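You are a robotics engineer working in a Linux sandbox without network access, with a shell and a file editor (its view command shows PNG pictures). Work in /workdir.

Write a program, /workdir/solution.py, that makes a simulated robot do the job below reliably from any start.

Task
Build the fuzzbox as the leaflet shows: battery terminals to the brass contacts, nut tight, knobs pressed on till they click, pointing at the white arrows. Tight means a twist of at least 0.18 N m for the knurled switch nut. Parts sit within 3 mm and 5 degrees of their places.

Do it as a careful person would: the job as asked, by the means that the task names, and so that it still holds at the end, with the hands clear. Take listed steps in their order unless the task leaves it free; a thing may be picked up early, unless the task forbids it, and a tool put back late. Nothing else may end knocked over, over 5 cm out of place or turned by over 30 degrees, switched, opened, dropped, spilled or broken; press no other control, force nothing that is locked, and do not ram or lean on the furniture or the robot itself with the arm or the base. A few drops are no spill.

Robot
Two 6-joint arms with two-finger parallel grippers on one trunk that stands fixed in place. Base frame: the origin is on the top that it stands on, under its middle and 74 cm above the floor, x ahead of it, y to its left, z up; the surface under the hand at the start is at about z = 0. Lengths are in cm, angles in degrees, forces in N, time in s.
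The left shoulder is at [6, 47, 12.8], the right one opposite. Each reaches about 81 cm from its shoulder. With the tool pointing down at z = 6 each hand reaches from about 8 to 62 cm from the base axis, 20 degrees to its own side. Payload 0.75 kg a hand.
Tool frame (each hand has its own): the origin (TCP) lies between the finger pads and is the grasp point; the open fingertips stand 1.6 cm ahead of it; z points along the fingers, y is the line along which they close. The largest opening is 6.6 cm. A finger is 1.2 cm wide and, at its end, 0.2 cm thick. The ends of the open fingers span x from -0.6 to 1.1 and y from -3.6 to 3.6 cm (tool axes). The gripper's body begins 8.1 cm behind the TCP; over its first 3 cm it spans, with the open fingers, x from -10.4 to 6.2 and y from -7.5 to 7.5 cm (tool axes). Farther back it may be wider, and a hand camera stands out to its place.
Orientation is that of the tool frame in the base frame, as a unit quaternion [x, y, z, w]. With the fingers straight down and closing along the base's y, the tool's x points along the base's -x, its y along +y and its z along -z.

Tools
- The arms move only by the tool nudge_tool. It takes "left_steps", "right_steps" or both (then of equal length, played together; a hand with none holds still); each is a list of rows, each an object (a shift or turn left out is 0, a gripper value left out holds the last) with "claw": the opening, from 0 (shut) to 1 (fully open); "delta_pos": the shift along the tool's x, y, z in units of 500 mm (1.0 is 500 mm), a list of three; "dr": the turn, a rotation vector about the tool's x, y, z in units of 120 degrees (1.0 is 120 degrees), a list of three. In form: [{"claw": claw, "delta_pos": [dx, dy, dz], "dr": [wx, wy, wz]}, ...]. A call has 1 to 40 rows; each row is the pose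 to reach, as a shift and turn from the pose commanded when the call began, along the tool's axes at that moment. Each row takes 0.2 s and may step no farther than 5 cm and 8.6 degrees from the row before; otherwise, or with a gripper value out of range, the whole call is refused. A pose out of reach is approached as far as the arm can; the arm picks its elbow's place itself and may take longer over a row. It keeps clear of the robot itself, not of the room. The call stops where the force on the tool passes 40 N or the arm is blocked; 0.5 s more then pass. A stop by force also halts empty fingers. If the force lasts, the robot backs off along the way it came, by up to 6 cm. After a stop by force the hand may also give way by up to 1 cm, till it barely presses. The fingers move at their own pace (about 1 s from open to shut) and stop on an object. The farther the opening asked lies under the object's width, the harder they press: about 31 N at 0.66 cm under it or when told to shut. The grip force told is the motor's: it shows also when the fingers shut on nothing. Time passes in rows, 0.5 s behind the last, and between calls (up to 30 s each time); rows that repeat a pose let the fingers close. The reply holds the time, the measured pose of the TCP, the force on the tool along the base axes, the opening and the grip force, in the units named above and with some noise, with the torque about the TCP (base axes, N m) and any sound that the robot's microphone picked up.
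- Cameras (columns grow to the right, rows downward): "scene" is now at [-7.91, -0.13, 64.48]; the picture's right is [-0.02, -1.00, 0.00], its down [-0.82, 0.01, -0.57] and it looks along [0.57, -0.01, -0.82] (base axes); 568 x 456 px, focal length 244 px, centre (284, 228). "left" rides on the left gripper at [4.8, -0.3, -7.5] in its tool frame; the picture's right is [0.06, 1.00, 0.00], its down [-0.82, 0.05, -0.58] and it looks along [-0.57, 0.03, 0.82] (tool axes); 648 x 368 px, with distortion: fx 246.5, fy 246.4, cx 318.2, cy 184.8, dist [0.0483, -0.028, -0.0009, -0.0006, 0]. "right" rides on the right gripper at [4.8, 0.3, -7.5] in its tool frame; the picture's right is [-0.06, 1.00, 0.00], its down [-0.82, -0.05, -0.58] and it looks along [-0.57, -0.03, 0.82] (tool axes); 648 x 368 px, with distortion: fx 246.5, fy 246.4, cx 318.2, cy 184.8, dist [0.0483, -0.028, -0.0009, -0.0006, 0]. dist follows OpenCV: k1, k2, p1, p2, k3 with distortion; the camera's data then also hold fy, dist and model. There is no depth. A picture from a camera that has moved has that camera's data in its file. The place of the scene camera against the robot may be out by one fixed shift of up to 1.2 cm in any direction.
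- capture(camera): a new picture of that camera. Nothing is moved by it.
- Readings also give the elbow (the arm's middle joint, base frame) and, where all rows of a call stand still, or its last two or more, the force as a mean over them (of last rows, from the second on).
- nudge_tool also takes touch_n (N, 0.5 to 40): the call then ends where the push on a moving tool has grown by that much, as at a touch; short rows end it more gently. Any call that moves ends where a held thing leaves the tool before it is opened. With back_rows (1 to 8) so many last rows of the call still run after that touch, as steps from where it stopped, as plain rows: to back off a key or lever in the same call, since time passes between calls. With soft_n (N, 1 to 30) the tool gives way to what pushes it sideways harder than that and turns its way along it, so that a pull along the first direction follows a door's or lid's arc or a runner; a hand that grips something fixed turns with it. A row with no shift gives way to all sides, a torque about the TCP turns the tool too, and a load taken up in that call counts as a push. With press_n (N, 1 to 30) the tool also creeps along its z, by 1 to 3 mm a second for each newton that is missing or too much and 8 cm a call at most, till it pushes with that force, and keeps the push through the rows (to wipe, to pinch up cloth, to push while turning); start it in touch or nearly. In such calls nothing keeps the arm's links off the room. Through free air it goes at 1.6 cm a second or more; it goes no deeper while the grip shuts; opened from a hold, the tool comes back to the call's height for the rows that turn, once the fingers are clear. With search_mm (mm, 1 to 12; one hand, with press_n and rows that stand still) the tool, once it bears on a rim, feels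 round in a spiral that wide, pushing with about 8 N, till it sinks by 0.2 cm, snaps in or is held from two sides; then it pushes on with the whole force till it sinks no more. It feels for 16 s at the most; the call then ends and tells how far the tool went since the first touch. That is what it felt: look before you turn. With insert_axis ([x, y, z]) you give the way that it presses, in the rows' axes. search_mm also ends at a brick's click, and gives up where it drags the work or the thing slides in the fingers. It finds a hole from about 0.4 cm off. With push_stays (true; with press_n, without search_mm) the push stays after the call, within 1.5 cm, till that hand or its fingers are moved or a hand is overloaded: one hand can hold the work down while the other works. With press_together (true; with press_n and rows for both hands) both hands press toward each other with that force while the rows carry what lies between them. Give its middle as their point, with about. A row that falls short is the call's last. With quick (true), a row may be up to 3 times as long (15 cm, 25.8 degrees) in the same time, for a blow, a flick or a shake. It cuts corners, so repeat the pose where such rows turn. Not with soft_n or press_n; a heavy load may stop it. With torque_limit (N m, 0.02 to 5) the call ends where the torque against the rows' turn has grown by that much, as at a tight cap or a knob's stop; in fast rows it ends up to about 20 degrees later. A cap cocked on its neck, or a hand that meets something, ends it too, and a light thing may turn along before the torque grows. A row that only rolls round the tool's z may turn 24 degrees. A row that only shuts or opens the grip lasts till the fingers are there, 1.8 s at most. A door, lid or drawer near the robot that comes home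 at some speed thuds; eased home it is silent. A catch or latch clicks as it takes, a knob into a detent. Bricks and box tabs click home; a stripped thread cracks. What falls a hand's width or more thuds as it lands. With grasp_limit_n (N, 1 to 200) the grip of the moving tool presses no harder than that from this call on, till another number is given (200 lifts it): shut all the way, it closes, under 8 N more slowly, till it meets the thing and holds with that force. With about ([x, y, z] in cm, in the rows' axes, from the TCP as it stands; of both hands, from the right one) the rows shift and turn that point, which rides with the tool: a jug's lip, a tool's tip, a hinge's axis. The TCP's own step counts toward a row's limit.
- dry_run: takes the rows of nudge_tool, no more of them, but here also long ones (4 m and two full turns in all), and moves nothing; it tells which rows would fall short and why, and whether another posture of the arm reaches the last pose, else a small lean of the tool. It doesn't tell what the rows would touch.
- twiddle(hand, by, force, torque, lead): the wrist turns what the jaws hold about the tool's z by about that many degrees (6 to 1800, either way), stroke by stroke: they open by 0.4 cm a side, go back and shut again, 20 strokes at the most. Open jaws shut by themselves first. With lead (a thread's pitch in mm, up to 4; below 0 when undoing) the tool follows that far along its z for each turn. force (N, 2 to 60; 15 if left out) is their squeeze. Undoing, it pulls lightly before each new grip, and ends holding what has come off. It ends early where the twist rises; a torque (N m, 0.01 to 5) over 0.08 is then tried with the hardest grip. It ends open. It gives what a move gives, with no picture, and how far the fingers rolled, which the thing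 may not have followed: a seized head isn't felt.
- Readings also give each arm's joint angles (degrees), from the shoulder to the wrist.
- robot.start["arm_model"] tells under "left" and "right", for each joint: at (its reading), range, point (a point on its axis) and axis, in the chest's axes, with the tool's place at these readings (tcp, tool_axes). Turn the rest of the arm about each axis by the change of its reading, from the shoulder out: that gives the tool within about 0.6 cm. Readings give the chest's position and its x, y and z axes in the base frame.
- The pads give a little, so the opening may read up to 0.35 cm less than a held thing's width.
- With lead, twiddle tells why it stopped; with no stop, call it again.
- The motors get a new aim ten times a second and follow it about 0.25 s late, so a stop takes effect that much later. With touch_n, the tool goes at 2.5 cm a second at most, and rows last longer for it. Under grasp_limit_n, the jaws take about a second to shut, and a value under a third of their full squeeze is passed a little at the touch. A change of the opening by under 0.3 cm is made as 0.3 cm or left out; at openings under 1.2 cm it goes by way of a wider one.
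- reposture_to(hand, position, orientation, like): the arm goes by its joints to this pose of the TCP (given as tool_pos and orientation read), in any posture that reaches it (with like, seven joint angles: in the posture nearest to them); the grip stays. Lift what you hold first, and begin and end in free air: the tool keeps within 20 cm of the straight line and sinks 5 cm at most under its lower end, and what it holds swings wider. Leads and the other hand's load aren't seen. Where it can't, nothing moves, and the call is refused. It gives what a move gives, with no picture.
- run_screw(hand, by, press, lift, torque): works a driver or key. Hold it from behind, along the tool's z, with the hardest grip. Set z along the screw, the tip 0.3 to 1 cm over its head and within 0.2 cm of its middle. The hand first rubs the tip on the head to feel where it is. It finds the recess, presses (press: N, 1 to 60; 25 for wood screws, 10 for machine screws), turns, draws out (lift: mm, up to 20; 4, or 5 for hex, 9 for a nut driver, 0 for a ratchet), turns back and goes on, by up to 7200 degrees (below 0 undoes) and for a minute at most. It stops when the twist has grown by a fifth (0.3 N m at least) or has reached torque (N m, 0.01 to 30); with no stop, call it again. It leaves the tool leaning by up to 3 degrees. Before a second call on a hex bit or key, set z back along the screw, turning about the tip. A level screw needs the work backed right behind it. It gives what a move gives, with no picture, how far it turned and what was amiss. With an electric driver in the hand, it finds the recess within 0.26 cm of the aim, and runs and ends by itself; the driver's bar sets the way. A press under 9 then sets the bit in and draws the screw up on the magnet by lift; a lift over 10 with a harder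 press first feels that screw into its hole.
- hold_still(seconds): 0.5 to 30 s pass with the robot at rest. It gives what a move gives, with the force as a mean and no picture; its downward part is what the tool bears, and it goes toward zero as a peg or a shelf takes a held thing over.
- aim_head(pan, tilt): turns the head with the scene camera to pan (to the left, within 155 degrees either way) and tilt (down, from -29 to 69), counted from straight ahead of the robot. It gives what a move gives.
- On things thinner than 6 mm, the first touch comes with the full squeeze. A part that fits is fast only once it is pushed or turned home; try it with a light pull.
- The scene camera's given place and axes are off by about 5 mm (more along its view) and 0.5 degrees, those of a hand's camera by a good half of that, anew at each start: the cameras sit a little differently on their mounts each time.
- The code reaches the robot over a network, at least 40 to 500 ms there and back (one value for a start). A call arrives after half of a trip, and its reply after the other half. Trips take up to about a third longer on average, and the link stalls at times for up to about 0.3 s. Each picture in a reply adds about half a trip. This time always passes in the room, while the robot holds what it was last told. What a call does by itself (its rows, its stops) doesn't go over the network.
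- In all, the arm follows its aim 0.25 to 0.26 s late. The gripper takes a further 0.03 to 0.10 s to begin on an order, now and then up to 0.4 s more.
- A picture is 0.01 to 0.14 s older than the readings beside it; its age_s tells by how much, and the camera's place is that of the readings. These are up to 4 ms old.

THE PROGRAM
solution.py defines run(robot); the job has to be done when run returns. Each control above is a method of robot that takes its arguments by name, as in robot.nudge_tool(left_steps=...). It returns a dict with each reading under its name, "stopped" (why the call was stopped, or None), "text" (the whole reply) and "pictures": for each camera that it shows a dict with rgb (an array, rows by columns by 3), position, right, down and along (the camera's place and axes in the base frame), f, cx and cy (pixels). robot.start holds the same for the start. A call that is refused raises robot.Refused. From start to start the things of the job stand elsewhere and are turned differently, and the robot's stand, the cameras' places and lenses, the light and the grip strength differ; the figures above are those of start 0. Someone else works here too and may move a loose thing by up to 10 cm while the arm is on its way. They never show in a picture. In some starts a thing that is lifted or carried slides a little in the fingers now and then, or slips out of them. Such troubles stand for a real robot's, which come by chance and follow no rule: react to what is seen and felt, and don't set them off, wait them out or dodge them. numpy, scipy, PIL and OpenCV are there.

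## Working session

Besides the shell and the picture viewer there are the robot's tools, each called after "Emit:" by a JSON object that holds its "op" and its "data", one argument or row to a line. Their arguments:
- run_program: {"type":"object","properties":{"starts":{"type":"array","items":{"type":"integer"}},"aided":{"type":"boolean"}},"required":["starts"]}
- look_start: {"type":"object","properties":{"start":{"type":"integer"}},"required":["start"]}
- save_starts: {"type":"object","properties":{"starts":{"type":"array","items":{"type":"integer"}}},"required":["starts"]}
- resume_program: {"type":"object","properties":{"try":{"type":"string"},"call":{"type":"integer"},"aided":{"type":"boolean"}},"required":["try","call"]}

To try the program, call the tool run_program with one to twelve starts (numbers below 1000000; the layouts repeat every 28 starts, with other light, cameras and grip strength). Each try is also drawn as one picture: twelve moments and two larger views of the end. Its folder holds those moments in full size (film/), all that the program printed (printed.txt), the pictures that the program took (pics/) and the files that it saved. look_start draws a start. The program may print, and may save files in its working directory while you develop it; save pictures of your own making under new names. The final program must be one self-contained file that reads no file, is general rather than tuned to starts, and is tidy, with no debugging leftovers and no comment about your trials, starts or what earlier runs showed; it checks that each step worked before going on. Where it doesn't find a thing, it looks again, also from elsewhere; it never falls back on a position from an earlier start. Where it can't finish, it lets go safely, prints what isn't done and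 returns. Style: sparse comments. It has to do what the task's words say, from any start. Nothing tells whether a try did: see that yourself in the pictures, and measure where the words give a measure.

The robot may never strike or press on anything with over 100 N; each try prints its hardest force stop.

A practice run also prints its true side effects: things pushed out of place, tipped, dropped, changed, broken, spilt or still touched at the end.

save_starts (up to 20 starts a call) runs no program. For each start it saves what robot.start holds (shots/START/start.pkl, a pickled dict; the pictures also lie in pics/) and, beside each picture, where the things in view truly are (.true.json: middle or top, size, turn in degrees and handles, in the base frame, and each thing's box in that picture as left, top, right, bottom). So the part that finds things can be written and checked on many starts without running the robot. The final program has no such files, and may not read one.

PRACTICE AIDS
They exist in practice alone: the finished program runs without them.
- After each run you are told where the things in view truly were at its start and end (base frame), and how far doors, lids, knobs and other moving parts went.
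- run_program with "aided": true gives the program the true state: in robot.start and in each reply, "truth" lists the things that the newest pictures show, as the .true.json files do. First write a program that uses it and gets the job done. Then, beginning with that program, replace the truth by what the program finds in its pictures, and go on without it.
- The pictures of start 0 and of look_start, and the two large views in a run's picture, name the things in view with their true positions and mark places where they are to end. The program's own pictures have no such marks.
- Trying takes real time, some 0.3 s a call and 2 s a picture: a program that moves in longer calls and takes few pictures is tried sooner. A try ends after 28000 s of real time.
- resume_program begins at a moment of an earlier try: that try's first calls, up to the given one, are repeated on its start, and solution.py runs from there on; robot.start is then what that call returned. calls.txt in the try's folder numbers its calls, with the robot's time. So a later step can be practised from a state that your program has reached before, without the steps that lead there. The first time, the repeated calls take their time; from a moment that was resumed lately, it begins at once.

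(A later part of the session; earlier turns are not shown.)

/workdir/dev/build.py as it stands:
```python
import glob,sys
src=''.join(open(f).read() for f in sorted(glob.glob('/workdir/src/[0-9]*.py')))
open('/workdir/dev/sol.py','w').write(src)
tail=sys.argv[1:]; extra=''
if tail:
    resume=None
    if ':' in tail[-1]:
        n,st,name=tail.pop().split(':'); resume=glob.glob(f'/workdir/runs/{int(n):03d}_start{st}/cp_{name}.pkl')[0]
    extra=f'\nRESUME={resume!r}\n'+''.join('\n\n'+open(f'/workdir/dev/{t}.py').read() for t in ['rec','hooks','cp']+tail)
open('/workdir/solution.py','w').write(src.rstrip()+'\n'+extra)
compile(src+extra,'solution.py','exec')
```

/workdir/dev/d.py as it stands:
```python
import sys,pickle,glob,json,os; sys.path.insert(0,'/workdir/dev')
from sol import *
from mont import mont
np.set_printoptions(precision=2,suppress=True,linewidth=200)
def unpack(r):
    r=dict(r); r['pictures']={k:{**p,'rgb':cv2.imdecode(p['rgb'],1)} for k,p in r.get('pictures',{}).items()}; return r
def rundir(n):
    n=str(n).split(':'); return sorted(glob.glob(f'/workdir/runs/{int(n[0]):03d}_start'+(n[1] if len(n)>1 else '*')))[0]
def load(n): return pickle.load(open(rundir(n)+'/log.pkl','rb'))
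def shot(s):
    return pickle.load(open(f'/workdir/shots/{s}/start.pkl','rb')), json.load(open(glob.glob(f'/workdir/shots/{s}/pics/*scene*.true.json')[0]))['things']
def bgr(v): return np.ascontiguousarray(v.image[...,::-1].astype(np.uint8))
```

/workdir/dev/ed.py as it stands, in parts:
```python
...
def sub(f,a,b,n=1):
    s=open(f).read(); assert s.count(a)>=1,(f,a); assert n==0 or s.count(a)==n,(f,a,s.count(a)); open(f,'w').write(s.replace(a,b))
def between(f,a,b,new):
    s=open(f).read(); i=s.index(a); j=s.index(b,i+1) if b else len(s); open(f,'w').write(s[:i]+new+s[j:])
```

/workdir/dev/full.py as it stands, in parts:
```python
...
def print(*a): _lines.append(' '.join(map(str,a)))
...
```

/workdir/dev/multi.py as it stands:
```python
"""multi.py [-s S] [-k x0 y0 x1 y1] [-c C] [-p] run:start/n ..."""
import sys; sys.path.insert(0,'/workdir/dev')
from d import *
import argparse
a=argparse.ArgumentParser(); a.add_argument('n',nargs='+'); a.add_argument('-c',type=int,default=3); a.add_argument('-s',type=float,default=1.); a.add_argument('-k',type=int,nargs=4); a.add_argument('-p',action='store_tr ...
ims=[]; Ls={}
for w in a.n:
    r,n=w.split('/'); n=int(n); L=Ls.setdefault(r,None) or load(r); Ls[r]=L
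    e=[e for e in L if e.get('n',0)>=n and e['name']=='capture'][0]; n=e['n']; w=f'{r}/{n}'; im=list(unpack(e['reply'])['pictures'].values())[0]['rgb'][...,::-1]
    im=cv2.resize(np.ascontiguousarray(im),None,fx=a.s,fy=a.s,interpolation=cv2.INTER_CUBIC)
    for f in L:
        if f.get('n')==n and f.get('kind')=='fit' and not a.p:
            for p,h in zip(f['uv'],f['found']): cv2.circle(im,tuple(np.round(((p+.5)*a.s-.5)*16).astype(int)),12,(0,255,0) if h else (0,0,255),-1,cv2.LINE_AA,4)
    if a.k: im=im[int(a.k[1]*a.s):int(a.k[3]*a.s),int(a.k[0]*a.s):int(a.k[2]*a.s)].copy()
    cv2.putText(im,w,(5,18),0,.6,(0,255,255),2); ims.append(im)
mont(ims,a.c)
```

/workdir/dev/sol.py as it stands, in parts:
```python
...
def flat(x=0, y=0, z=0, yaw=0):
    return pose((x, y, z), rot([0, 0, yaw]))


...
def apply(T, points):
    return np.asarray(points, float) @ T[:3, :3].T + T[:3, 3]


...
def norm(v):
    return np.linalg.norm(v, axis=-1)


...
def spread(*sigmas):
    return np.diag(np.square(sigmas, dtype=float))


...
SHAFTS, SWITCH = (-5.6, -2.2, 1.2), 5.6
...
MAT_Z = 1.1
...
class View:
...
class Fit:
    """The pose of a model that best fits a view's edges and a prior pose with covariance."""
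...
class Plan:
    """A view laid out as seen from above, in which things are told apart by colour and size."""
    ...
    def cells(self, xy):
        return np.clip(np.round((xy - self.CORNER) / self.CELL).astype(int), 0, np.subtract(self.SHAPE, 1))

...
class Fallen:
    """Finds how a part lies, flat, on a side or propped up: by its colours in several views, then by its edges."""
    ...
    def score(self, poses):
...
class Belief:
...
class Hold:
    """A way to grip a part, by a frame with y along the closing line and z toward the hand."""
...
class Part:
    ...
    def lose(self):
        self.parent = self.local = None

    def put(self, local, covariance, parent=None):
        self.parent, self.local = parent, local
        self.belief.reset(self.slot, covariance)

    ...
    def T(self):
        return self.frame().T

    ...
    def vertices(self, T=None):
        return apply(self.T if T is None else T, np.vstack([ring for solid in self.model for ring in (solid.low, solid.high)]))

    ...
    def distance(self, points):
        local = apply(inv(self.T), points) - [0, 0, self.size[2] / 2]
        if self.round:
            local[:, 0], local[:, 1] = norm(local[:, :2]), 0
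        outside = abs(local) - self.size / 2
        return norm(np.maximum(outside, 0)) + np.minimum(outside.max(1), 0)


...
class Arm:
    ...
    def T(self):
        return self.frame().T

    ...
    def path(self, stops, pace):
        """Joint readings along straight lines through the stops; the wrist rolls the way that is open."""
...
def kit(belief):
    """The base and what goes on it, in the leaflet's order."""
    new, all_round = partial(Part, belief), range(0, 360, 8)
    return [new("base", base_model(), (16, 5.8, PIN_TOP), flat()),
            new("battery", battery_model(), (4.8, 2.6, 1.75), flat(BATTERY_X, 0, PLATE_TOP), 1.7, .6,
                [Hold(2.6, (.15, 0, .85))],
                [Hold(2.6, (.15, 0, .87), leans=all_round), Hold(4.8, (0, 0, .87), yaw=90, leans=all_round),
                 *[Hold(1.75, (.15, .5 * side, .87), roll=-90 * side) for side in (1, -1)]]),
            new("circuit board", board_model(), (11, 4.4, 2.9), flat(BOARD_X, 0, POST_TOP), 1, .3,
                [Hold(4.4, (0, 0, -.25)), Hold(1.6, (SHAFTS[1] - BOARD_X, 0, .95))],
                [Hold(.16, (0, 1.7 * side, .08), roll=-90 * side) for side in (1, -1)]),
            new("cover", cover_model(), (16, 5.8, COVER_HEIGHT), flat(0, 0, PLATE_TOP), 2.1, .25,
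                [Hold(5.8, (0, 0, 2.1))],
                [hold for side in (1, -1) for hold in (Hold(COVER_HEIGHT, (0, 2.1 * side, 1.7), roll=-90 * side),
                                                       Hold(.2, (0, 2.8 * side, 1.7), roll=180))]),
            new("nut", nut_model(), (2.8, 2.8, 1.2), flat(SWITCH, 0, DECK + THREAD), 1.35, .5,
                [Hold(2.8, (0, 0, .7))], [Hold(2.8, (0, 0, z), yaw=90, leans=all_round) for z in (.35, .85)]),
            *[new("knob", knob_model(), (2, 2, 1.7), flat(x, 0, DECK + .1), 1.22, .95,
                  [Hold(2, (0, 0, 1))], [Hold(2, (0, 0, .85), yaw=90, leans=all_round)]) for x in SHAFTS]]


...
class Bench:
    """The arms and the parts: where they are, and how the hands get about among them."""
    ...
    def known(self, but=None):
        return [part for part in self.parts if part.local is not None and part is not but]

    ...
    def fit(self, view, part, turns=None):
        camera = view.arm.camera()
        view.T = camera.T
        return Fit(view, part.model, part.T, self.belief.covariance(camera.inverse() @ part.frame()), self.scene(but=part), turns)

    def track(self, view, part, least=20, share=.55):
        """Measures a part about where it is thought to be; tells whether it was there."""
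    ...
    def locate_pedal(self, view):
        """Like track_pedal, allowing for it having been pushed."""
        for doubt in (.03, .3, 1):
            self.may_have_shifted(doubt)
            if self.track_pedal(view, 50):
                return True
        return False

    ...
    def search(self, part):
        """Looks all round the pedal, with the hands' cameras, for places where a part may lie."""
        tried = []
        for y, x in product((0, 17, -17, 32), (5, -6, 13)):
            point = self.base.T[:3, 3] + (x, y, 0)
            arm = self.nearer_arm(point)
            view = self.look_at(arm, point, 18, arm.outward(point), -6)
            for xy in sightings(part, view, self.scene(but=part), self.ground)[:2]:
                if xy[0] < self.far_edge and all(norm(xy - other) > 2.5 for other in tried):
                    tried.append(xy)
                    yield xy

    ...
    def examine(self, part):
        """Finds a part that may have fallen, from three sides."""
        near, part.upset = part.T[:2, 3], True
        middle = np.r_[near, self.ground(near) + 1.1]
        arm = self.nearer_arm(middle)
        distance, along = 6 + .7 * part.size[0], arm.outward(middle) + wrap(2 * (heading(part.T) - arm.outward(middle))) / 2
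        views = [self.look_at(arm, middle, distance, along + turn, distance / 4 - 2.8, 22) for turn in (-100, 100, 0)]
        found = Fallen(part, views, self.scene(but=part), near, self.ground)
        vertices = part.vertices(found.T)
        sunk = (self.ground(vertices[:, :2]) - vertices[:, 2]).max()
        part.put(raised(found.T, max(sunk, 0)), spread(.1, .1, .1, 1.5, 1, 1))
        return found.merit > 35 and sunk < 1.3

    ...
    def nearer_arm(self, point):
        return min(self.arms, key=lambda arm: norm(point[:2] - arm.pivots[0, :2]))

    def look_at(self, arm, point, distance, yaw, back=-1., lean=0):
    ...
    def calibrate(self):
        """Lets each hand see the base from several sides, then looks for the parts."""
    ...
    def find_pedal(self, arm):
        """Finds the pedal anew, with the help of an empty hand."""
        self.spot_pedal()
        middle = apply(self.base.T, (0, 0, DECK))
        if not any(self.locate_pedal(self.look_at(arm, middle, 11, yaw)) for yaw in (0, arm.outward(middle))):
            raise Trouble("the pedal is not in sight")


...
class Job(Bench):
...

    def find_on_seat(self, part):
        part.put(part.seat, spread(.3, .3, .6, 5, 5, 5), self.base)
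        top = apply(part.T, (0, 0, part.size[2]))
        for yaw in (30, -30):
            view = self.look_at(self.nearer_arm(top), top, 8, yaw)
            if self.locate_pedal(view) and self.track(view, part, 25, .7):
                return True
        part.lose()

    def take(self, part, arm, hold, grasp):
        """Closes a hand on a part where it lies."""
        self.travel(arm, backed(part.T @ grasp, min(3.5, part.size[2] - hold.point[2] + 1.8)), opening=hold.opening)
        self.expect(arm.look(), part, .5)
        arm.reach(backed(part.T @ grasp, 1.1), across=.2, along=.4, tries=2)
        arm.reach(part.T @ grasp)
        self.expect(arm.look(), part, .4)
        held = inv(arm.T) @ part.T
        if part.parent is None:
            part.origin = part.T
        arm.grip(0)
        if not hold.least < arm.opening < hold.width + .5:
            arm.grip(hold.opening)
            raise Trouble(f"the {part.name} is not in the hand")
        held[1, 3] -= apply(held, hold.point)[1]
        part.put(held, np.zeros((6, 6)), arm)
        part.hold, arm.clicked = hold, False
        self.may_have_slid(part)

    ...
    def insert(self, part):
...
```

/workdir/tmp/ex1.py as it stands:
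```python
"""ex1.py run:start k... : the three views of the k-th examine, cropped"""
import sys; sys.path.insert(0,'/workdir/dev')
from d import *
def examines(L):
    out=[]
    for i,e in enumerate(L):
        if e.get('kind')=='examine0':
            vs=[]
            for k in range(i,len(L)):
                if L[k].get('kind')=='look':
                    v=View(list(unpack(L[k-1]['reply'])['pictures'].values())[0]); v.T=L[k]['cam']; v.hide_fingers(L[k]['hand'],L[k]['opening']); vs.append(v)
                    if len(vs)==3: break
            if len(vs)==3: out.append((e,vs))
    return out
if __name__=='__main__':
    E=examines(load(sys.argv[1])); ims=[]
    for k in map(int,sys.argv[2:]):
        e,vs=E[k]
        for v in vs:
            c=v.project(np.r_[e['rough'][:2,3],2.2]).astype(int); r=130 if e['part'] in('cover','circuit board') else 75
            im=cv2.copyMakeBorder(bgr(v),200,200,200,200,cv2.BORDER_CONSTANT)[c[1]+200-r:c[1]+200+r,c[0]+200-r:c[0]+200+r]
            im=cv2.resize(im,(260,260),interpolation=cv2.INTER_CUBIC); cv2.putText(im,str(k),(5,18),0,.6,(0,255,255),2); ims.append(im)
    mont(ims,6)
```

```bash
cd /workdir && python3 dev/multi.py -p -s 0.8 55:16/353 55:16/355 55:16/358 55:16/360 55:16/373 55:16/385 55:16/387 55:16/389 55:16/394; cat tmp/lk3.py
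```

```text
import sys,time,re; sys.path.insert(0,'/workdir/tmp')
from ex1 import *
parts=kit(Belief())
for a in sys.argv[1:]:
    r,_,ks=a.partition('/'); L=load(r); E=examines(L); pl=Plan(View([unpack(e['reply']) for e in L if e['name']=='capture' and e['args']['camera']=='scene'][-1]['pictures']['scene']),2.2); ground=lambda p:MAT_Z*pl.mat[tuple(np.moveaxis(pl.cells(p[...,:2]),-1,0))]; old=[l[8:] for l in open(rundir(r)+'/dev.txt') if l.startswith('EXAMINE')]
    for k in map(int,ks.split(',')) if ks else range(len(E)):
        e,vs=E[k]; part=parts[e['idx']]; others=[(p.model,T) for p,T in zip(parts,e['all']) if T is not None and p is not part]
        rough=np.r_[e['rough'][:2,3],2.2]; g=ground(rough)
        t=time.time(); f=Fallen(part,vs,others,rough[:2],ground); T=f.T; mid=apply(T,(0,0,part.size[2]/2))
        x=np.array(re.findall(r'-?\d+\.?\d*',old[k]),float) if k<len(old) else []
        same=len(x)==7 and norm(x[:3]-T[:3,3])<.55 and norm(abs(x[4:])-abs(T[2,:3]))<.1 and x[6]*T[2,2]>-.1
        print(r,k,part.name[:3],'E%.0f'%f.merit,'same' if same else f'{mid.round(1)} z{T[:3,2]} low {part.vertices(T)[:,2].min()-g:.1f} | '+(old[k].strip().replace(part.name,'') if k<len(old) else f"{e['rough'][:3,2]}"),flush=True,end='; ' if same else '\n')
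```

View /workdir/tmp/a.png

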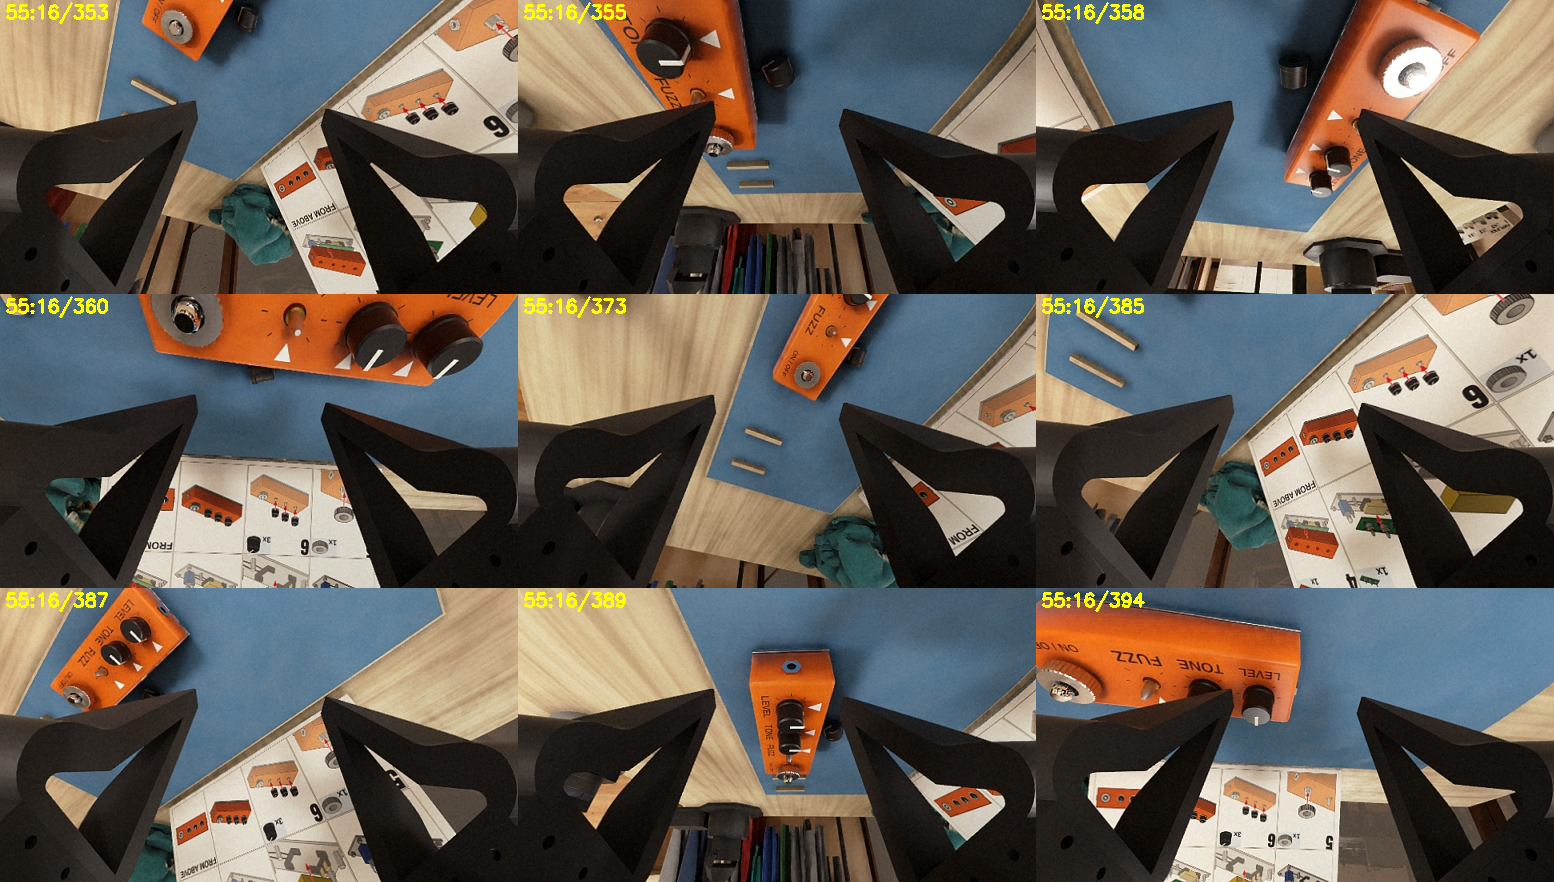

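```bash
cd /workdir && cat tmp/ex1.py | head -30; cat > tmp/lk4.py <<'E'
import sys,time,re; sys.path.insert(0,'/workdir/tmp')
from ex1 import *
parts=kit(Belief())
for a in sys.argv[1:]:
    r,_,ks=a.partition('/'); L=load(r); E=examines(L); pl=Plan(View([unpack(e['reply']) for e in L if e['name']=='capture' and e['args']['camera']=='scene'][-1]['pictures']['scene']),2.2); ground=lambda p:MAT_Z*pl.mat[tuple(np.moveaxis(pl.cells(p[...,:2]),-1,0))]
    for k in map(int,ks.split(',')) if ks else range(len(E)):
        e,vs=E[k]; part=parts[e['idx']]; others=[(p.model,T) for p,T in zip(parts,e['all']) if T is not None and p is not part]
        rough=np.r_[e['rough'][:2,3],2.2]
        f=Fallen(part,vs,others,rough[:2],ground); T=f.T; mid=apply(T,(0,0,part.size[2]/2))
        fits=[Fit(v,part.model,T,spread(.05,.05,.05,.5,.5,.5),others,[0]) for v in vs]
        print(r,k,part.name[:3],'E%.0f L%.0f'%(f.merit,f.score(T[None])[0]),[(int(x.count),round(float(x.share),2)) for x in fits],mid.round(1),T[2,:3].round(1),flush=True)
E
(timeout 500 python3 tmp/lk4.py 55:16/0,1,2,3,4,5,6,7,8,9,10,11,12 > tmp/o1.txt 2>&1 &) ; timeout 500 python3 tmp/lk4.py 55:17 55:15 55:21 55:12 54:3 54:9 > tmp/o2.txt 2>&1; sleep 20; cat tmp/o1.txt tmp/o2.txt
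```

```text
"""ex1.py run:start k... : the three views of the k-th examine, cropped"""
import sys; sys.path.insert(0,'/workdir/dev')
from d import *
def examines(L):
    out=[]
    for i,e in enumerate(L):
        if e.get('kind')=='examine0':
            vs=[]
            for k in range(i,len(L)):
                if L[k].get('kind')=='look':
                    v=View(list(unpack(L[k-1]['reply'])['pictures'].values())[0]); v.T=L[k]['cam']; v.hide_fingers(L[k]['hand'],L[k]['opening']); vs.append(v)
                    if len(vs)==3: break
            if len(vs)==3: out.append((e,vs))
    return out
if __name__=='__main__':
    E=examines(load(sys.argv[1])); ims=[]
    for k in map(int,sys.argv[2:]):
        e,vs=E[k]
        for v in vs:
            c=v.project(np.r_[e['rough'][:2,3],2.2]).astype(int); r=130 if e['part'] in('cover','circuit board') else 75
            im=cv2.copyMakeBorder(bgr(v),200,200,200,200,cv2.BORDER_CONSTANT)[c[1]+200-r:c[1]+200+r,c[0]+200-r:c[0]+200+r]
            im=cv2.resize(im,(260,260),interpolation=cv2.INTER_CUBIC); cv2.putText(im,str(k),(5,18),0,.6,(0,255,255),2); ims.append(im)
    mont(ims,6)
55:16 0 kno E88 L86 [(47, 0.94), (52, 1.0), (53, 0.93)] [37.7 -8.   1.9] [0. 0. 1.]
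55:16 1 kno E95 L83 [(51, 0.98), (53, 0.98), (57, 0.97)] [ 40.  -13.5   2. ] [-0.  0.  1.]
55:16 2 kno E29 L82 [(29, 0.6), (26, 0.48), (24, 1.0)] [32.5  1.5  1.8] [ 0. -1. -0.]
55:16 3 kno E-20 L26 [(13, 0.25), (11, 0.31), (7, 0.18)] [ 24.8 -13.6   1.6] [-0.2  0.6 -0.8]
55:16 4 kno E-38 L36 [(5, 0.11), (12, 0.21), (9, 0.16)] [ 26.3 -20.8   1.2] [0.  0.9 0.5]
55:16 5 kno E-15 L40 [(8, 0.21), (6, 0.18), (0, 0.0)] [20.2 12.2  1.5] [ 0.3  0.2 -0.9]
55:16 6 kno E-7 L149 [(26, 0.43), (9, 0.2), (0, 0.0)] [31.7 -0.7  7.3] [ 0.5 -0.5 -0.7]
55:16 7 kno E-1 L100 [(25, 0.37), (20, 0.42), (0, 0.0)] [28.5  5.9  8.2] [-0.5  0.8 -0. ]
55:16 8 kno E-19 L101 [(21, 0.3), (11, 0.22), (11, 0.31)] [27.5  9.1  6.4] [ 0.3  0.9 -0.1]
55:16 9 kno E-40 L74 [(6, 0.25), (0, 0.0), (0, 0.0)] [27.  40.1  7.1] [ 0.3  0.5 -0.8]
55:16 10 kno E-45 L69 [(0, 0.0), (0, 0.0), (0, 0.0)] [46.2 32.1  1.9] [ 0. -0. -1.]
55:16 11 kno E-19 L162 [(19, 0.46), (14, 0.33), (13, 0.16)] [27.6  9.6  6.3] [-0.8 -0.6 -0. ]
55:16 12 kno E-34 L96 [(6, 0.15), (0, 0.0), (0, 0.0)] [45.4 28.4  7.2] [ 0.4  0.  -0.9]
55:17 0 kno E53 L137 [(34, 0.89), (38, 0.84), (23, 1.0)] [24.4  6.8  5.8] [-0.  0. -1.]
55:17 1 kno E78 L85 [(53, 0.98), (33, 0.77), (51, 1.0)] [34.  10.3  1.8] [-0.4  0.9 -0. ]
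55:17 2 kno E96 L95 [(54, 0.98), (54, 1.0), (54, 0.98)] [33.9 11.7  1.7] [0. 0. 1.]
55:17 3 kno E95 L88 [(55, 0.98), (53, 0.95), (55, 0.96)] [ 36.4 -10.3   2. ] [-0.  0.  1.]
55:17 4 kno E89 L94 [(50, 0.88), (50, 0.94), (57, 0.95)] [ 36.  -22.1   2.1] [-0.  0.  1.]
55:15 0 nut E127 L75 [(67, 0.87), (77, 1.0), (74, 1.0)] [37.  10.7  1.8] [-0.  0.  1.]
55:12 0 bat E129 L257 [(88, 0.92), (75, 0.83), (73, 0.9)] [31.5  8.7  2.6] [-0.3 -0.   1. ]
54:3 0 nut E67 L44 [(49, 0.75), (42, 0.81), (48, 0.75)] [38.3 12.1  2.4] [ 0.1  1.  -0. ]
54:3 1 nut E118 L83 [(68, 0.88), (71, 0.92), (72, 0.91)] [35.8  7.9  1.8] [-0. -0. -1.]
54:3 2 kno E56 L83 [(47, 0.9), (31, 0.58), (42, 0.75)] [38.4 -2.2  1.9] [-0.1 -1.   0. ]
54:3 3 kno E75 L92 [(38, 0.95), (43, 1.0), (45, 1.0)] [35.3  0.   2. ] [-0.  0. -1.]
54:9 0 nut E66 L39 [(57, 0.85), (37, 0.84), (34, 0.79)] [36.4 12.2  2.5] [-0.7 -0.7 -0. ]
54:9 1 nut E130 L77 [(71, 0.95), (75, 1.0), (74, 1.0)] [38.  11.7  1.8] [-0. -0. -1.]
54:9 2 kno E57 L93 [(31, 0.74), (39, 0.78), (40, 1.0)] [38.2  9.7  2. ] [-0. -1. -0.]
54:9 3 kno E26 L11 [(9, 0.38), (23, 0.85), (26, 0.9)] [38.2 11.7  2.6] [ 0. -0. -1.]
```

```bash
cd /workdir && cat dev/cp.py; cat dev/ed.py
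```

```text
def checkpoint(j,name):
    rb=j.robot; j.robot=None
    for a in j.arms: a.robot=None
    d=dict(belief=j.belief.__dict__,job={k:v for k,v in j.__dict__.items() if isinstance(v,(np.ndarray,float,int,bool))},mat=j.plan.mat,busy=getattr(j.busy,'side',None),
      arms=[{k:v for k,v in a.__dict__.items() if k not in('belief','robot','twin')} for a in j.arms],
      parts=[({k:v for k,v in p.__dict__.items() if k not in('belief','parent','model','holds','spare_holds','hold')},getattr(p.parent,'side',None if p.parent is None else 'base')) for p in j.parts],start=j._start,n=rb.n)
    _pk.dump(d,open(f'cp_{name}.pkl','wb')); j.robot=rb
    for a in j.arms: a.robot=rb
    print('CHECKPOINT',name,'call',rb.n,'base',j.base.T[:3,3],'%.1f'%heading(j.base.T))
def restore(robot,path):
    d=_pk.load(open(path,'rb')); now=robot.start; robot.start=d['start']; j=Job(robot); j._start=d['start']; robot.start=now
    j.belief.__dict__.update(d['belief']); j.__dict__.update(d['job']); w={'left':j.left,'right':j.right,'base':j.base,None:None}
    for a,s in zip(j.arms,d['arms']): a.__dict__.update(s)
    for p,(l,pa) in zip(j.parts,d['parts']): p.__dict__.update(l); p.parent=w[pa]; p.hold=p.holds[0] if p.holds else None
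    j.plan=Plan.__new__(Plan); j.plan.mat=d.get('mat')
    j.busy=w[d['busy']]; robot.n=d.get('n',28); _J.append(j); return j
def fresh(robot):
    j=Job(robot); j._start={**robot.start,'pictures':{k:{**p,'rgb':None} for k,p in robot.start['pictures'].items()}}; _J.append(j); return j
def short(r): return ' | '.join(l for l in r['text'].split('\n') if not l.startswith(('chest','head','left_elbow','right_elbow')))
A,J,S,B,V,P,M='src/5_arm.py','src/6_job.py','src/7_steps.py','src/4_belief.py','src/3_vision.py','src/3b_plan.py','src/2_models.py'
def sub(f,a,b,n=1):
    s=open(f).read(); assert s.count(a)>=1,(f,a); assert n==0 or s.count(a)==n,(f,a,s.count(a)); open(f,'w').write(s.replace(a,b))
def between(f,a,b,new):
    s=open(f).read(); i=s.index(a); j=s.index(b,i+1) if b else len(s); open(f,'w').write(s[:i]+new+s[j:])
```

```bash
cd /workdir && cp -r src tmp/src_run55 && cat > tmp/e2.py <<'E'
import sys; sys.path.insert(0,'dev')
from ed import *
sub(J,"""        return found.merit > 35 and sunk < 1.3""",
"""        mistaken = any(other.mounted and other.round and other.distance([vertices.mean(0)])[0] < 0 for other in self.known(but=part))
        return found.merit > 20 and sunk < 1.3 and not mistaken""")
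sub(J,"""        tried = []
        for y, x in""","""        tried = [other.T[:2, 3] for other in self.known(but=part) if other.mounted and other.round]
        for y, x in""")
sub(J,"all(norm(xy - other) > 2.5 for other in tried)","all(norm(xy - other) > 2 for other in tried)")
sub(J,"""[Hold(2.8, (0, 0, .7))], [Hold(2.8, (0, 0, z), yaw=90, leans=all_round) for z in (.35, .85)]),""",
"""[Hold(2.8, (0, 0, .7))],
                [Hold(1.2, (0, .3, .6), roll=-90), *[Hold(2.8, (0, 0, z), yaw=90, leans=all_round) for z in (.35, .85)]]),""")
sub(J,"""[Hold(2, (0, 0, 1))], [Hold(2, (0, 0, .85), yaw=90, leans=all_round)]) for x in SHAFTS]]""",
"""[Hold(2, (0, 0, 1))],
                  [Hold(1.7, (0, .1, .85), roll=-90), Hold(2, (0, 0, .85), yaw=90, leans=all_round)]) for x in SHAFTS]]""")
between(S,"    def find_on_seat(self, part):","    def take(self",'''    def find_on_seat(self, part):
        part.put(part.seat, spread(.3, .3, .6, 5, 5, 5), self.base)
        for yaw in (30, -30):
            top = apply(part.T, (0, 0, part.size[2]))
            view = self.look_at(self.nearer_arm(top), top, 8, yaw)
            if not self.locate_pedal(view):
                self.find_pedal(view.arm)
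            elif self.track(view, part, 25, .7):
                return True
        part.lose()

''')
E
python3 tmp/e2.py && python3 dev/build.py full 55:16:k1
```

```text
(no output)
```

Emit:
{"op": "resume_program", "data": {
  "try": "055_start16",
  "call": 344
}}

```text
start 16: the program ran to its end; ended at 860 s after 132 calls; force stops 0; side effects: none; picture: runs/056_start16/film.png
truly, at the start (base frame, cm): yellow pedal battery middle [39.7, 28.5, 2.0], turned -114.0 degrees; fuzz circuit board middle [26.5, -17.0, 3.6], turned -90.0 degrees; orange pedal cover middle [18.7, 14.0, 2.5], turned 88.0 degrees; knurled switch nut middle [42.7, 17.2, 1.7], turned 163.0 degrees; black pedal knob middle [37.5, -2.0, 2.0], turned -65.0 degrees; black pedal knob middle [37.5, -7.8, 2.0], turned -105.0 degrees; black pedal knob middle [39.9, -13.2, 2.0], turned 26.0 degrees; pedal base middle [27.5, 4.0, 4.1], turned -90.0 degrees; pedal parts board middle [34.0, 4.0, 1.1], turned -90.0 degrees; fuzzbox leaflet middle [59.4, 1.2, 13.3], turned -90.0 degrees
truly, at the end (base frame, cm): orange pedal cover middle [27.1, 3.8, 3.4], turned -94.0 degrees; knurled switch nut middle [26.7, -1.8, 5.7], turned 123.0 degrees; black pedal knob middle [27.1, 2.6, 6.1], turned -93.0 degrees; black pedal knob middle [27.4, 9.4, 6.1], turned -94.0 degrees; black pedal knob middle [27.2, 6.0, 6.1], turned -94.0 degrees; teal t-shirt middle [59.2, -34.7, 4.4], its own corners (two of the hem, then the upper outer ends) [[49.8, -35.5, 0.3], [60.2, -32.9, 0.2], [51.1, -47.6, 1.2], [52.3, -28.8, 0.1]], the middle of its top edge [70.2, -37.9, 0.5], 12% lying open; pedal base middle [27.1, 3.8, 4.1], turned -93.0 degrees; pedal parts board middle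 [34.0, 4.0, 1.1], turned -90.0 degrees
TURN kno r w1.7 8>8 t90>90 goa; TURN kno r w2 34>26 t90>30 goa; DONE
```

```bash
cd /workdir && grep -n -B7 -A6 "trouble: stopped in row" runs/055_start13/dev.txt | cut -c1-330; grep -n -i -B3 -A3 "force" runs/055_start15/dev.txt | cut -c1-260; grep -n -E "DROP|trouble|EXAMINE" runs/055_start{12,13,18,19,20,22,23}/dev.txt | cut -c1-200
```

```text
111-[103] t=226.1 Rs [ 27.17 -10.43   3.23] y93 err [0.02 0.1  0.09] [ 0.2 -0.1 -0.2] f [0.3 0.5 2.1] w 2.91   
112-  [104] right circuit board ok  n=231 sh=0.88 su=0.6 [-0.02  0.    0.01  0.16  0.06 -0.05]
113-[105] R grip 0.0 -> 1.46 f [-0.1 -1.6  0. ]  
114-[106] t=229.7 R  [ 27.23 -10.38   5.29] y93 err [-0.09 -0.07 -0.21] [-0.4  0.4 -0. ] f [ 0.4  0.8 -4.8] w 1.46   
115-  [107] right circuit board ok  n=206 sh=0.88 su=0.4 [-0.05  0.01  0.04  0.14  0.16  0.  ]
116-  hold circuit board pad at [-0.04 -0.01  0.03] up [-0.  0. -1.]
117-[108] t=233.1 R  [29.43  4.54 10.24] y90 err [-1.11 -6.23 -0.01] [-0.2  0.3  1.2] f [0.3 1.5 0.6] w 0.0  stopped in row 8 (right hand): the held thing left the tool; the commanded pose is now the measured one 
118:trouble: stopped in row 8 (right hand): the held thing left the tool; the commanded pose is now the measured one
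119-[111] R RESYNC [ 26.99 -35.34  20.31]
120-[111] t=238.9 R  [ 27. -35.  20.] y30 err [-0.01 -0.34  0.31] [ 0.8 -0.7 -0.2] f [ 2.1  0.5 -0.1] w 0.0   
121-[113] t=243.0 R  [21.48 -5.51 14.67] y-10 err [-0.02 -0.01  0.09] [ 0.1 -0.4  0.3] f [-1.1 -5.7 -1.4] w 0.0   
122-[114] R grip 6.6 -> 6.6 f [-0.7  2.1  0.2]  
123-[117] t=252.7 R  [32.72 -5.51 14.67] y-170 err [ 0.04 -0.02  0.1 ] [ 0.2 -0.1  0.2] f [-5.8 -8.4 -2.3] w 6.6   
124-[119] t=257.4 R  [ 27.1  -12.21  14.67] y90 err [-0.04 -0.04 -0.09] [-0.2  0.1 -0.2] f [ 3.6  4.4 -0.1] w 6.6   
67-[57] t=95.0 Lt [27.11  7.35  5.08] y90 err [0.01 0.03 0.09] [-0.2 -0.2  0. ] f [0.2 2.8 6.3] w 0.0   
68-[58] t=97.5 Lt [27.11  7.35  5.08] y90 err [0.02 0.02 0.09] [0.1 0.1 0. ] f [-2.   3.3  5.6] w 0.0   
69-[59] t=99.9 Lt [27.11  7.35  5.08] y90 err [0.02 0.01 0.1 ] [-0. -0.  0.] f [ 1.3  0.1 10.6] w 0.0   
70:[60] t=101.8 Lt [27.11  7.35  5.08] y90 err [0.02 0.01 0.1 ] [-0.  -0.2  0. ] f [-1.4  1.4  1.8] w 0.02  stopped in row 7 (left hand): the force on the tool passed its limit at 41 N (the readings are from after the stop); the commanded pose is now the measu
71-[62] L RESYNC [27.14  7.23  9.27]
72-[62] t=103.9 L  [27.11  7.35  8.58] y90 err [ 0.03 -0.12  0.68] [-0.9 -0.5  0. ] f [ 1.5 -2.8  1.1] w 3.9   
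73-  [63] left base ok  n=207 sh=0.97 su=0.8 [ 0.07  0.01  0.08  0.03 -0.13 -0.  ]
runs/055_start12/dev.txt:36:DROP battery 0.25 [30.43  8.94  5.82] None
runs/055_start12/dev.txt:38:trouble: injected: the held thing left the tool
runs/055_start12/dev.txt:49:EXAMINE battery True [31.23  8.66  1.82] yaw 3 up [-0.28 -0.03  0.96]
runs/055_start13/dev.txt:88:DROP circuit board 0.5 [26.49 -4.34  8.85] None
runs/055_start13/dev.txt:90:trouble: injected: the held thing left the tool
runs/055_start13/dev.txt:97:EXAMINE circuit board True [ 24.22 -10.57   1.85] yaw -88 up [0.13 0.   0.99]
runs/055_start13/dev.txt:101:trouble: the circuit board is not where it was
runs/055_start13/dev.txt:107:EXAMINE circuit board True [ 27.19 -11.04   1.11] yaw -87 up [-0.  0.  1.]
runs/055_start13/dev.txt:118:trouble: stopped in row 8 (right hand): the held thing left the tool; the commanded pose is now the measured one
runs/055_start13/dev.txt:125:EXAMINE circuit board True [27.8  -6.51  1.11] yaw -90 up [-0. -0.  1.]
runs/055_start18/dev.txt:36:DROP battery 0.8 [33.88 18.89  5.83] None
runs/055_start18/dev.txt:38:trouble: injected: the held thing left the tool
runs/055_start18/dev.txt:45:EXAMINE battery True [35.98 21.54  1.24] yaw 152 up [ 0.06 -0.01  1.  ]
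runs/055_start19/dev.txt:92:DROP circuit board 0.0 [27.38  5.81  8.73] None
runs/055_start19/dev.txt:94:trouble: injected: the held thing left the tool
runs/055_start19/dev.txt:103:EXAMINE circuit board True [24.51  4.85  2.54] yaw -95 up [-0.    0.65  0.76]
runs/055_start20/dev.txt:126:DROP cover 0.5 [23.88 13.19  8.17] None
runs/055_start20/dev.txt:128:trouble: injected: the held thing left the tool
runs/055_start20/dev.txt:135:EXAMINE cover True [26.27 20.21  1.53] yaw -81 up [ 0.03 -0.02  1.  ]
runs/055_start22/dev.txt:126:DROP cover 0.25 [20.41  5.85  8.04] None
runs/055_start22/dev.txt:128:trouble: injected: the held thing left the tool
runs/055_start22/dev.txt:135:EXAMINE cover True [20.6   8.13  1.18] yaw -83 up [0.01 0.11 0.99]
runs/055_start23/dev.txt:95:DROP circuit board 0.22 [23.67  5.32  8.46] None
runs/055_start23/dev.txt:97:trouble: injected: the held thing left the tool
runs/055_start23/dev.txt:104:EXAMINE circuit board True [19.99  4.05  1.11] yaw -90 up [ 0. -0.  1.]
```

```bash
cd /workdir && cat src/1_geom.py; sed -n 1,24p runs/055_start12/dev.txt | cut -c1-160; cat dev/d.py; cat dev/rec.py
```

```text
"""Builds the fuzzbox: battery, circuit board, cover, switch nut and three knobs.

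Lengths are in cm and angles in degrees. Parts are found by colour, then measured by fitting the
edges of small solid models to the hand cameras' pictures. One Kalman filter holds the parts' poses
and the errors of the arms and cameras, so that every picture also calibrates the robot.
"""
from contextlib import suppress
from functools import partial
from itertools import product

import cv2
import numpy as np
from scipy.spatial import ConvexHull
from scipy.spatial.transform import Rotation

RAD = np.pi / 180


class Trouble(Exception):
    pass


# ---------------------------------------------------------------- poses

def rot(v):
    return Rotation.from_rotvec(v, degrees=True).as_matrix()


def rotvec(R):
    return Rotation.from_matrix(R).as_rotvec(degrees=True)


def pose(p=(0, 0, 0), R=np.eye(3)):
    T = np.eye(4)
    T[:3, 3], T[:3, :3] = p, R
    return T


def flat(x=0, y=0, z=0, yaw=0):
    return pose((x, y, z), rot([0, 0, yaw]))


def hand_down(p, yaw, pitch=0):
    """Tool pose with the fingers down; at yaw 0 the camera is on the robot's side."""
    return pose(p, rot([0, 0, yaw]) @ rot([0, 180 - pitch, 0]))


def raised(T, height):
    return pose((0, 0, height)) @ T


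def backed(T, distance):
    """A tool pose drawn back as steeply upward as what lies between its open fingers allows."""
    return pose(distance * unit([0, 0, 1] - T[2, 1] * T[:3, 1])) @ T


def inv(T):
    return pose(-T[:3, :3].T @ T[:3, 3], T[:3, :3].T)


def apply(T, points):
    return np.asarray(points, float) @ T[:3, :3].T + T[:3, 3]


def bump(T, step):
    return T @ pose(step[:3], rot(step[3:]))


def gap(A, B):
    """The step, in the axes of A, that bumps A to B."""
    D = inv(A) @ B
    return np.r_[D[:3, 3], rotvec(D[:3, :3])]


def adjoint(T):
    """Turns a small step of T's parent frame into the step that T makes in its own axes."""
    R, p = T[:3, :3], T[:3, 3]
    A = np.zeros((6, 6))
    A[:3, :3] = A[3:, 3:] = R.T
    A[:3, 3:] = R.T @ np.cross(p, np.eye(3)) * RAD
    return A


def heading(T):
    return np.arctan2(T[1, 0], T[0, 0]) / RAD


def tilt(T):
    return np.arccos(np.clip(T[2, 2], -1, 1)) / RAD


def wrap(angle):
    return (angle + 180) % 360 - 180


def norm(v):
    return np.linalg.norm(v, axis=-1)


def unit(v):
    return v / np.maximum(norm(v), 1e-9)[..., None]


def spread(*sigmas):
    return np.diag(np.square(sigmas, dtype=float))


cwd /workdir/runs/055_start12 drops [('battery', 0.25)]
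[3] L RESYNC [26.76 35.22 20.4 ]
[3] t=5.3 L  [27. 35. 20.] y-30 err [-0.24  0.22  0.4 ] [-0.8 -0.7  0.1] f [ 2.8 -0.1  0. ] w 6.6   
[5] R RESYNC [ 26.87 -35.35  20.23]
[5] t=9.8 R  [ 27. -35.  20.] y30 err [-0.13 -0.35  0.23] [ 0.9 -0.8  0.3] f [0.8 1.5 0.9] w 6.6   
[7] t=14.8 R  [23.37  0.68 15.92] y30 err [ 0.   -0.24 -0.17] [-0.3 -0.1  0.1] f [-1.3 -7.1 -2.4] w 6.6   
  [8] right base ok  n=339 sh=0.91 su=1.5 [ 0.76  0.85 -0.41 -1.38 -1.31  0.58]
[9] t=22.3 R  [29.59  0.36 10.86] y-50 err [-0.07  0.01  0.  ] [-0.   0.5 -0.1] f [-5.2 -7.9 -1.5] w 6.6   
  [10] right base ok  n=275 sh=0.96 su=1.9 [-0.17 -0.17  0.17  0.04  0.33  0.32]
[11] t=26.9 R  [27.76  3.01 11.43] y0 err [-0.15  0.06  0.05] [0.  0.  0.3] f [-3.8 -9.2 -2.7] w 6.6   
  [12] right base ok  n=432 sh=0.90 su=0.9 [ 0.07  0.01  0.    0.03 -0.15 -0.18]
[13] t=32.4 R  [27.36  0.86 11.17] y85 err [-0.01 -0.14 -0.26] [-0.1  0.1  0.1] f [4.4 7.9 0.1] w 6.6   
  [14] right base ok  n=305 sh=0.92 su=1.2 [-0.11  0.03  0.03 -0.12 -0.01  0.06]
[15] t=37.0 R  [ 27. -35.  20.] y30 err [ 0.3   0.05 -0.21] [-0.4 -0.  -0.2] f [3.8 2.8 1.5] w 6.6   
[16] t=40.8 L  [24.26  6.85 15.87] y-30 err [-0.08 -0.24  0.29] [-0.1 -0.3 -0. ] f [-1.1  4.2 -0.1] w 6.6   
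  [17] left base ok  n=313 sh=0.94 su=1.2 [ 0.82 -0.39  0.31  1.06 -1.17  0.24]
[18] t=47.8 L  [29.25  7.63 10.8 ] y50 err [-0.04  0.04 -0.02] [ 0.  -0.  -0.1] f [-5.   4.4 -0.8] w 6.6   
  [19] left base ok  n=280 sh=0.94 su=2.6 [ 0.35  0.5   0.13  0.53  0.4  -0.21]
[20] t=52.2 L  [27.6   5.02 11.41] y0 err [ 0.17  0.12 -0.04] [-0.1 -0.2 -0. ] f [-2.   5.6 -1. ] w 6.6   
  [21] left base ok  n=403 sh=0.85 su=1.2 [ 0.05  0.03  0.03  0.03 -0.06  0.27]
[22] t=57.7 L  [27.39  7.   11.11] y-85 err [-0.1   0.1  -0.11] [-0.2  0.1  0.3] f [ 1.7 -3.5 -0.6] w 6.6   
  [23] left base ok  n=340 sh=0.95 su=1.5 [ 0.08 -0.08 -0.04 -0.04  0.11 -0.25]
[24] t=61.7 L  [27. 35. 20.] y-30 err [ 0.38  0.05 -0.15] [0.2 0.3 0.1] f [ 0.  -2.  -3.5] w 6.6   
CHECKPOINT a call 25 base [27.57  3.87  1.28] -88.7
import sys,pickle,glob,json,os; sys.path.insert(0,'/workdir/dev')
from sol import *
from mont import mont
np.set_printoptions(precision=2,suppress=True,linewidth=200)
def unpack(r):
    r=dict(r); r['pictures']={k:{**p,'rgb':cv2.imdecode(p['rgb'],1)} for k,p in r.get('pictures',{}).items()}; return r
def rundir(n):
    n=str(n).split(':'); return sorted(glob.glob(f'/workdir/runs/{int(n[0]):03d}_start'+(n[1] if len(n)>1 else '*')))[0]
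def load(n): return pickle.load(open(rundir(n)+'/log.pkl','rb'))
def shot(s):
    return pickle.load(open(f'/workdir/shots/{s}/start.pkl','rb')), json.load(open(glob.glob(f'/workdir/shots/{s}/pics/*scene*.true.json')[0]))['things']
def bgr(v): return np.ascontiguousarray(v.image[...,::-1].astype(np.uint8))
import pickle as _pk, time as _tm
class Rec:
    """dev only: records every call"""
    def __init__(s, robot):
        s._r=robot; s.start=robot.start; s.Refused=robot.Refused; s.log=[dict(name='start',args={},reply=s._pack(robot.start))]; s.n=0
    def _pack(s,r):
        r=dict(r); r['pictures']={k:{**p,'rgb':cv2.imencode('.png',p['rgb'])[1]} for k,p in r.get('pictures',{}).items()}
        return r
    def __getattr__(s,name):
        if name.startswith('_'): raise AttributeError(name)
        def call(**k):
            s.n+=1
            r=getattr(s._r,name)(**k); s.log.append(dict(name=name,args=k,reply=s._pack(r),n=s.n)); s.last=r; return r
        return call
    def note(s,**k): s.log.append(dict(name='note',n=s.n,**k))
    def save(s): _pk.dump(s.log,open('log.pkl','wb'))
```

```bash
cd /workdir && cat > tmp/ori.py <<'E'
import sys; sys.path.insert(0,'/workdir/dev')
from d import *
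class Replay:
    Refused=RuntimeError
    def __init__(s,L): s.calls=[e for e in L if e['name'] not in('note',)]; s.start=unpack(s.calls[0]['reply']); s.i=0
    def __getattr__(s,name):
        def f(**k):
            s.i+=1; e=s.calls[s.i]; assert e['name']==name,(e['name'],name); return unpack(e['reply'])
        return f
class Done(Exception): pass
def track(s,view,part,*a):
    out=[]
    for yaw in (0,180):
        was=part.local; part.local=was@flat(yaw=yaw); f=s.fit(view,part); part.local=was; out.append((round(f.merit),int(f.count),round(float(f.share),2)))
    print(out,flush=True); raise Done
Bench.track=track
for r in sys.argv[1:]:
    try: Job(Replay(load(r))).calibrate()
    except Done: pass
E
timeout 500 python3 tmp/ori.py 55:{12..23} 29:{0..11} 2>&1 | tail -30
```

```text
[(191, 339, 0.91), (27, 171, 0.48)]
[(189, 335, 0.92), (36, 167, 0.51)]
[(40, 194, 0.5), (-20, 135, 0.35)]
[(194, 341, 0.93), (-2, 133, 0.39)]
[(49, 198, 0.53), (-15, 127, 0.36)]
[(185, 329, 0.91), (-27, 132, 0.33)]
[(193, 341, 0.92), (16, 166, 0.44)]
[(188, 333, 0.92), (48, 186, 0.54)]
[(195, 349, 0.91), (-13, 139, 0.37)]
[(186, 334, 0.91), (48, 192, 0.53)]
[(192, 344, 0.91), (20, 170, 0.45)]
[(47, 209, 0.52), (-55, 106, 0.26)]
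Traceback (most recent call last):
  File "/workdir/tmp/ori.py", line 18, in <module>
    try: Job(Replay(load(r))).calibrate()
                    ~~~~^^^
  File "/workdir/dev/d.py", line 9, in load
    def load(n): return pickle.load(open(rundir(n)+'/log.pkl','rb'))
                                         ~~~~~~^^^
  File "/workdir/dev/d.py", line 8, in rundir
    n=str(n).split(':'); return sorted(glob.glob(f'/workdir/runs/{int(n[0]):03d}_start'+(n[1] if len(n)>1 else '*')))[0]
                                ~~~~~~~~~~~~~~~~~~~~~~~~~~~~~~~~~~~~~~~~~~~~~~~~~~~~~~~~~~~~~~~~~~~~~~~~~~~~~~~~~~~~~^^^
IndexError: list index out of range
```

```bash
cd /workdir && for s in 14 16 23; do grep -m8 " base " runs/055_start$s/dev.txt | cut -c1-120; echo; done; grep -h -m8 " base " runs/0{29,51}_start*/dev.txt | awk '{split($6,a,"="); if(a[2]<.8) print}' | cut -c1-120; python3 dev/multi.py -s 0.8 55:14/8 55:16/8 55:23/8
```

```text
  [8] right base BAD n=194 sh=0.50 su=2.9 [ 0.17  1.78  1.13 -2.56  1.51  0.74]
  [10] right base ok  n=350 sh=0.94 su=2.1 [ 0.51  1.69 -0.98  1.86 -3.13 -0.22]
  [12] right base ok  n=430 sh=0.89 su=1.2 [ 0.05  0.14 -0.03  0.14 -0.48 -0.27]
  [14] right base ok  n=304 sh=0.93 su=1.2 [-0.    0.01 -0.07 -0.16 -0.24 -0.16]
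  [17] left base ok  n=357 sh=0.93 su=1.8 [-0.21  1.45  0.16  2.05  2.11 -1.74]
  [19] left base ok  n=283 sh=0.97 su=2.1 [ 0.52 -0.33  0.3   0.02  0.19 -0.35]
  [21] left base ok  n=426 sh=0.88 su=1.1 [0.02 0.05 0.05 0.06 0.05 0.24]
  [23] left base ok  n=335 sh=0.92 su=1.2 [ 0.03 -0.   -0.05  0.25 -0.01 -0.07]

  [8] right base BAD n=198 sh=0.53 su=2.7 [-0.62  1.85  1.48 -1.94  2.11  1.37]
  [10] right base ok  n=358 sh=0.94 su=1.9 [ 0.01  2.26 -0.6   3.24 -1.11 -0.45]
  [12] right base ok  n=424 sh=0.89 su=1.4 [ 0.07  0.17 -0.07 -0.05 -0.25  0.19]
  [14] right base ok  n=306 sh=0.90 su=0.9 [-0.04  0.04 -0.05  0.09 -0.15 -0.1 ]
  [17] left base ok  n=353 sh=0.94 su=3.2 [-1.03  2.84 -0.49  2.08  4.31 -4.63]
  [19] left base ok  n=288 sh=0.97 su=2.3 [ 0.31 -0.33  0.31 -0.43  0.2  -0.43]
  [21] left base ok  n=412 sh=0.87 su=0.9 [-0.08 -0.05 -0.07 -0.12  0.1  -0.06]
  [23] left base ok  n=370 sh=0.93 su=1.1 [ 0.04  0.07 -0.01  0.33 -0.18  0.15]

  [8] right base BAD n=209 sh=0.52 su=2.3 [-0.36  1.84  1.57 -0.04  0.45  3.51]
  [10] right base ok  n=316 sh=0.97 su=3.7 [ 0.7   1.28 -1.54  4.76 -4.81  3.13]
  [12] right base ok  n=420 sh=0.88 su=1.9 [-0.07  0.2   0.1   0.42 -0.1  -0.44]
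  [14] right base ok  n=295 sh=0.95 su=1.2 [-0.1   0.06  0.04  0.06  0.2  -0.26]
  [17] left base ok  n=320 sh=0.95 su=2.5 [ 2.77  0.43  0.67  3.27 -1.65 -3.75]
  [19] left base ok  n=278 sh=0.97 su=1.7 [ 0.   -0.1  -0.1   0.63  0.14  0.07]
  [21] left base ok  n=418 sh=0.89 su=1.2 [0.04 0.12 0.05 0.24 0.01 0.07]
  [23] left base ok  n=355 sh=0.95 su=1.5 [ 0.02  0.12 -0.05  0.44 -0.01  0.13]

  [8] right base BAD n=209 sh=0.51 su=1.7 [-0.2   2.09  1.33  1.18 -0.09  1.57]
  [8] right base BAD n=170 sh=0.44 su=1.5 [0.18 1.75 1.54 1.17 2.59 0.06]
  [8] right base BAD n=193 sh=0.51 su=1.6 [-0.14  2.2   0.89  1.38 -0.64 -0.54]
  [8] right base ok  n=260 sh=0.64 su=2.9 [-0.11  2.45  0.54  5.25 -2.16  2.3 ]
```

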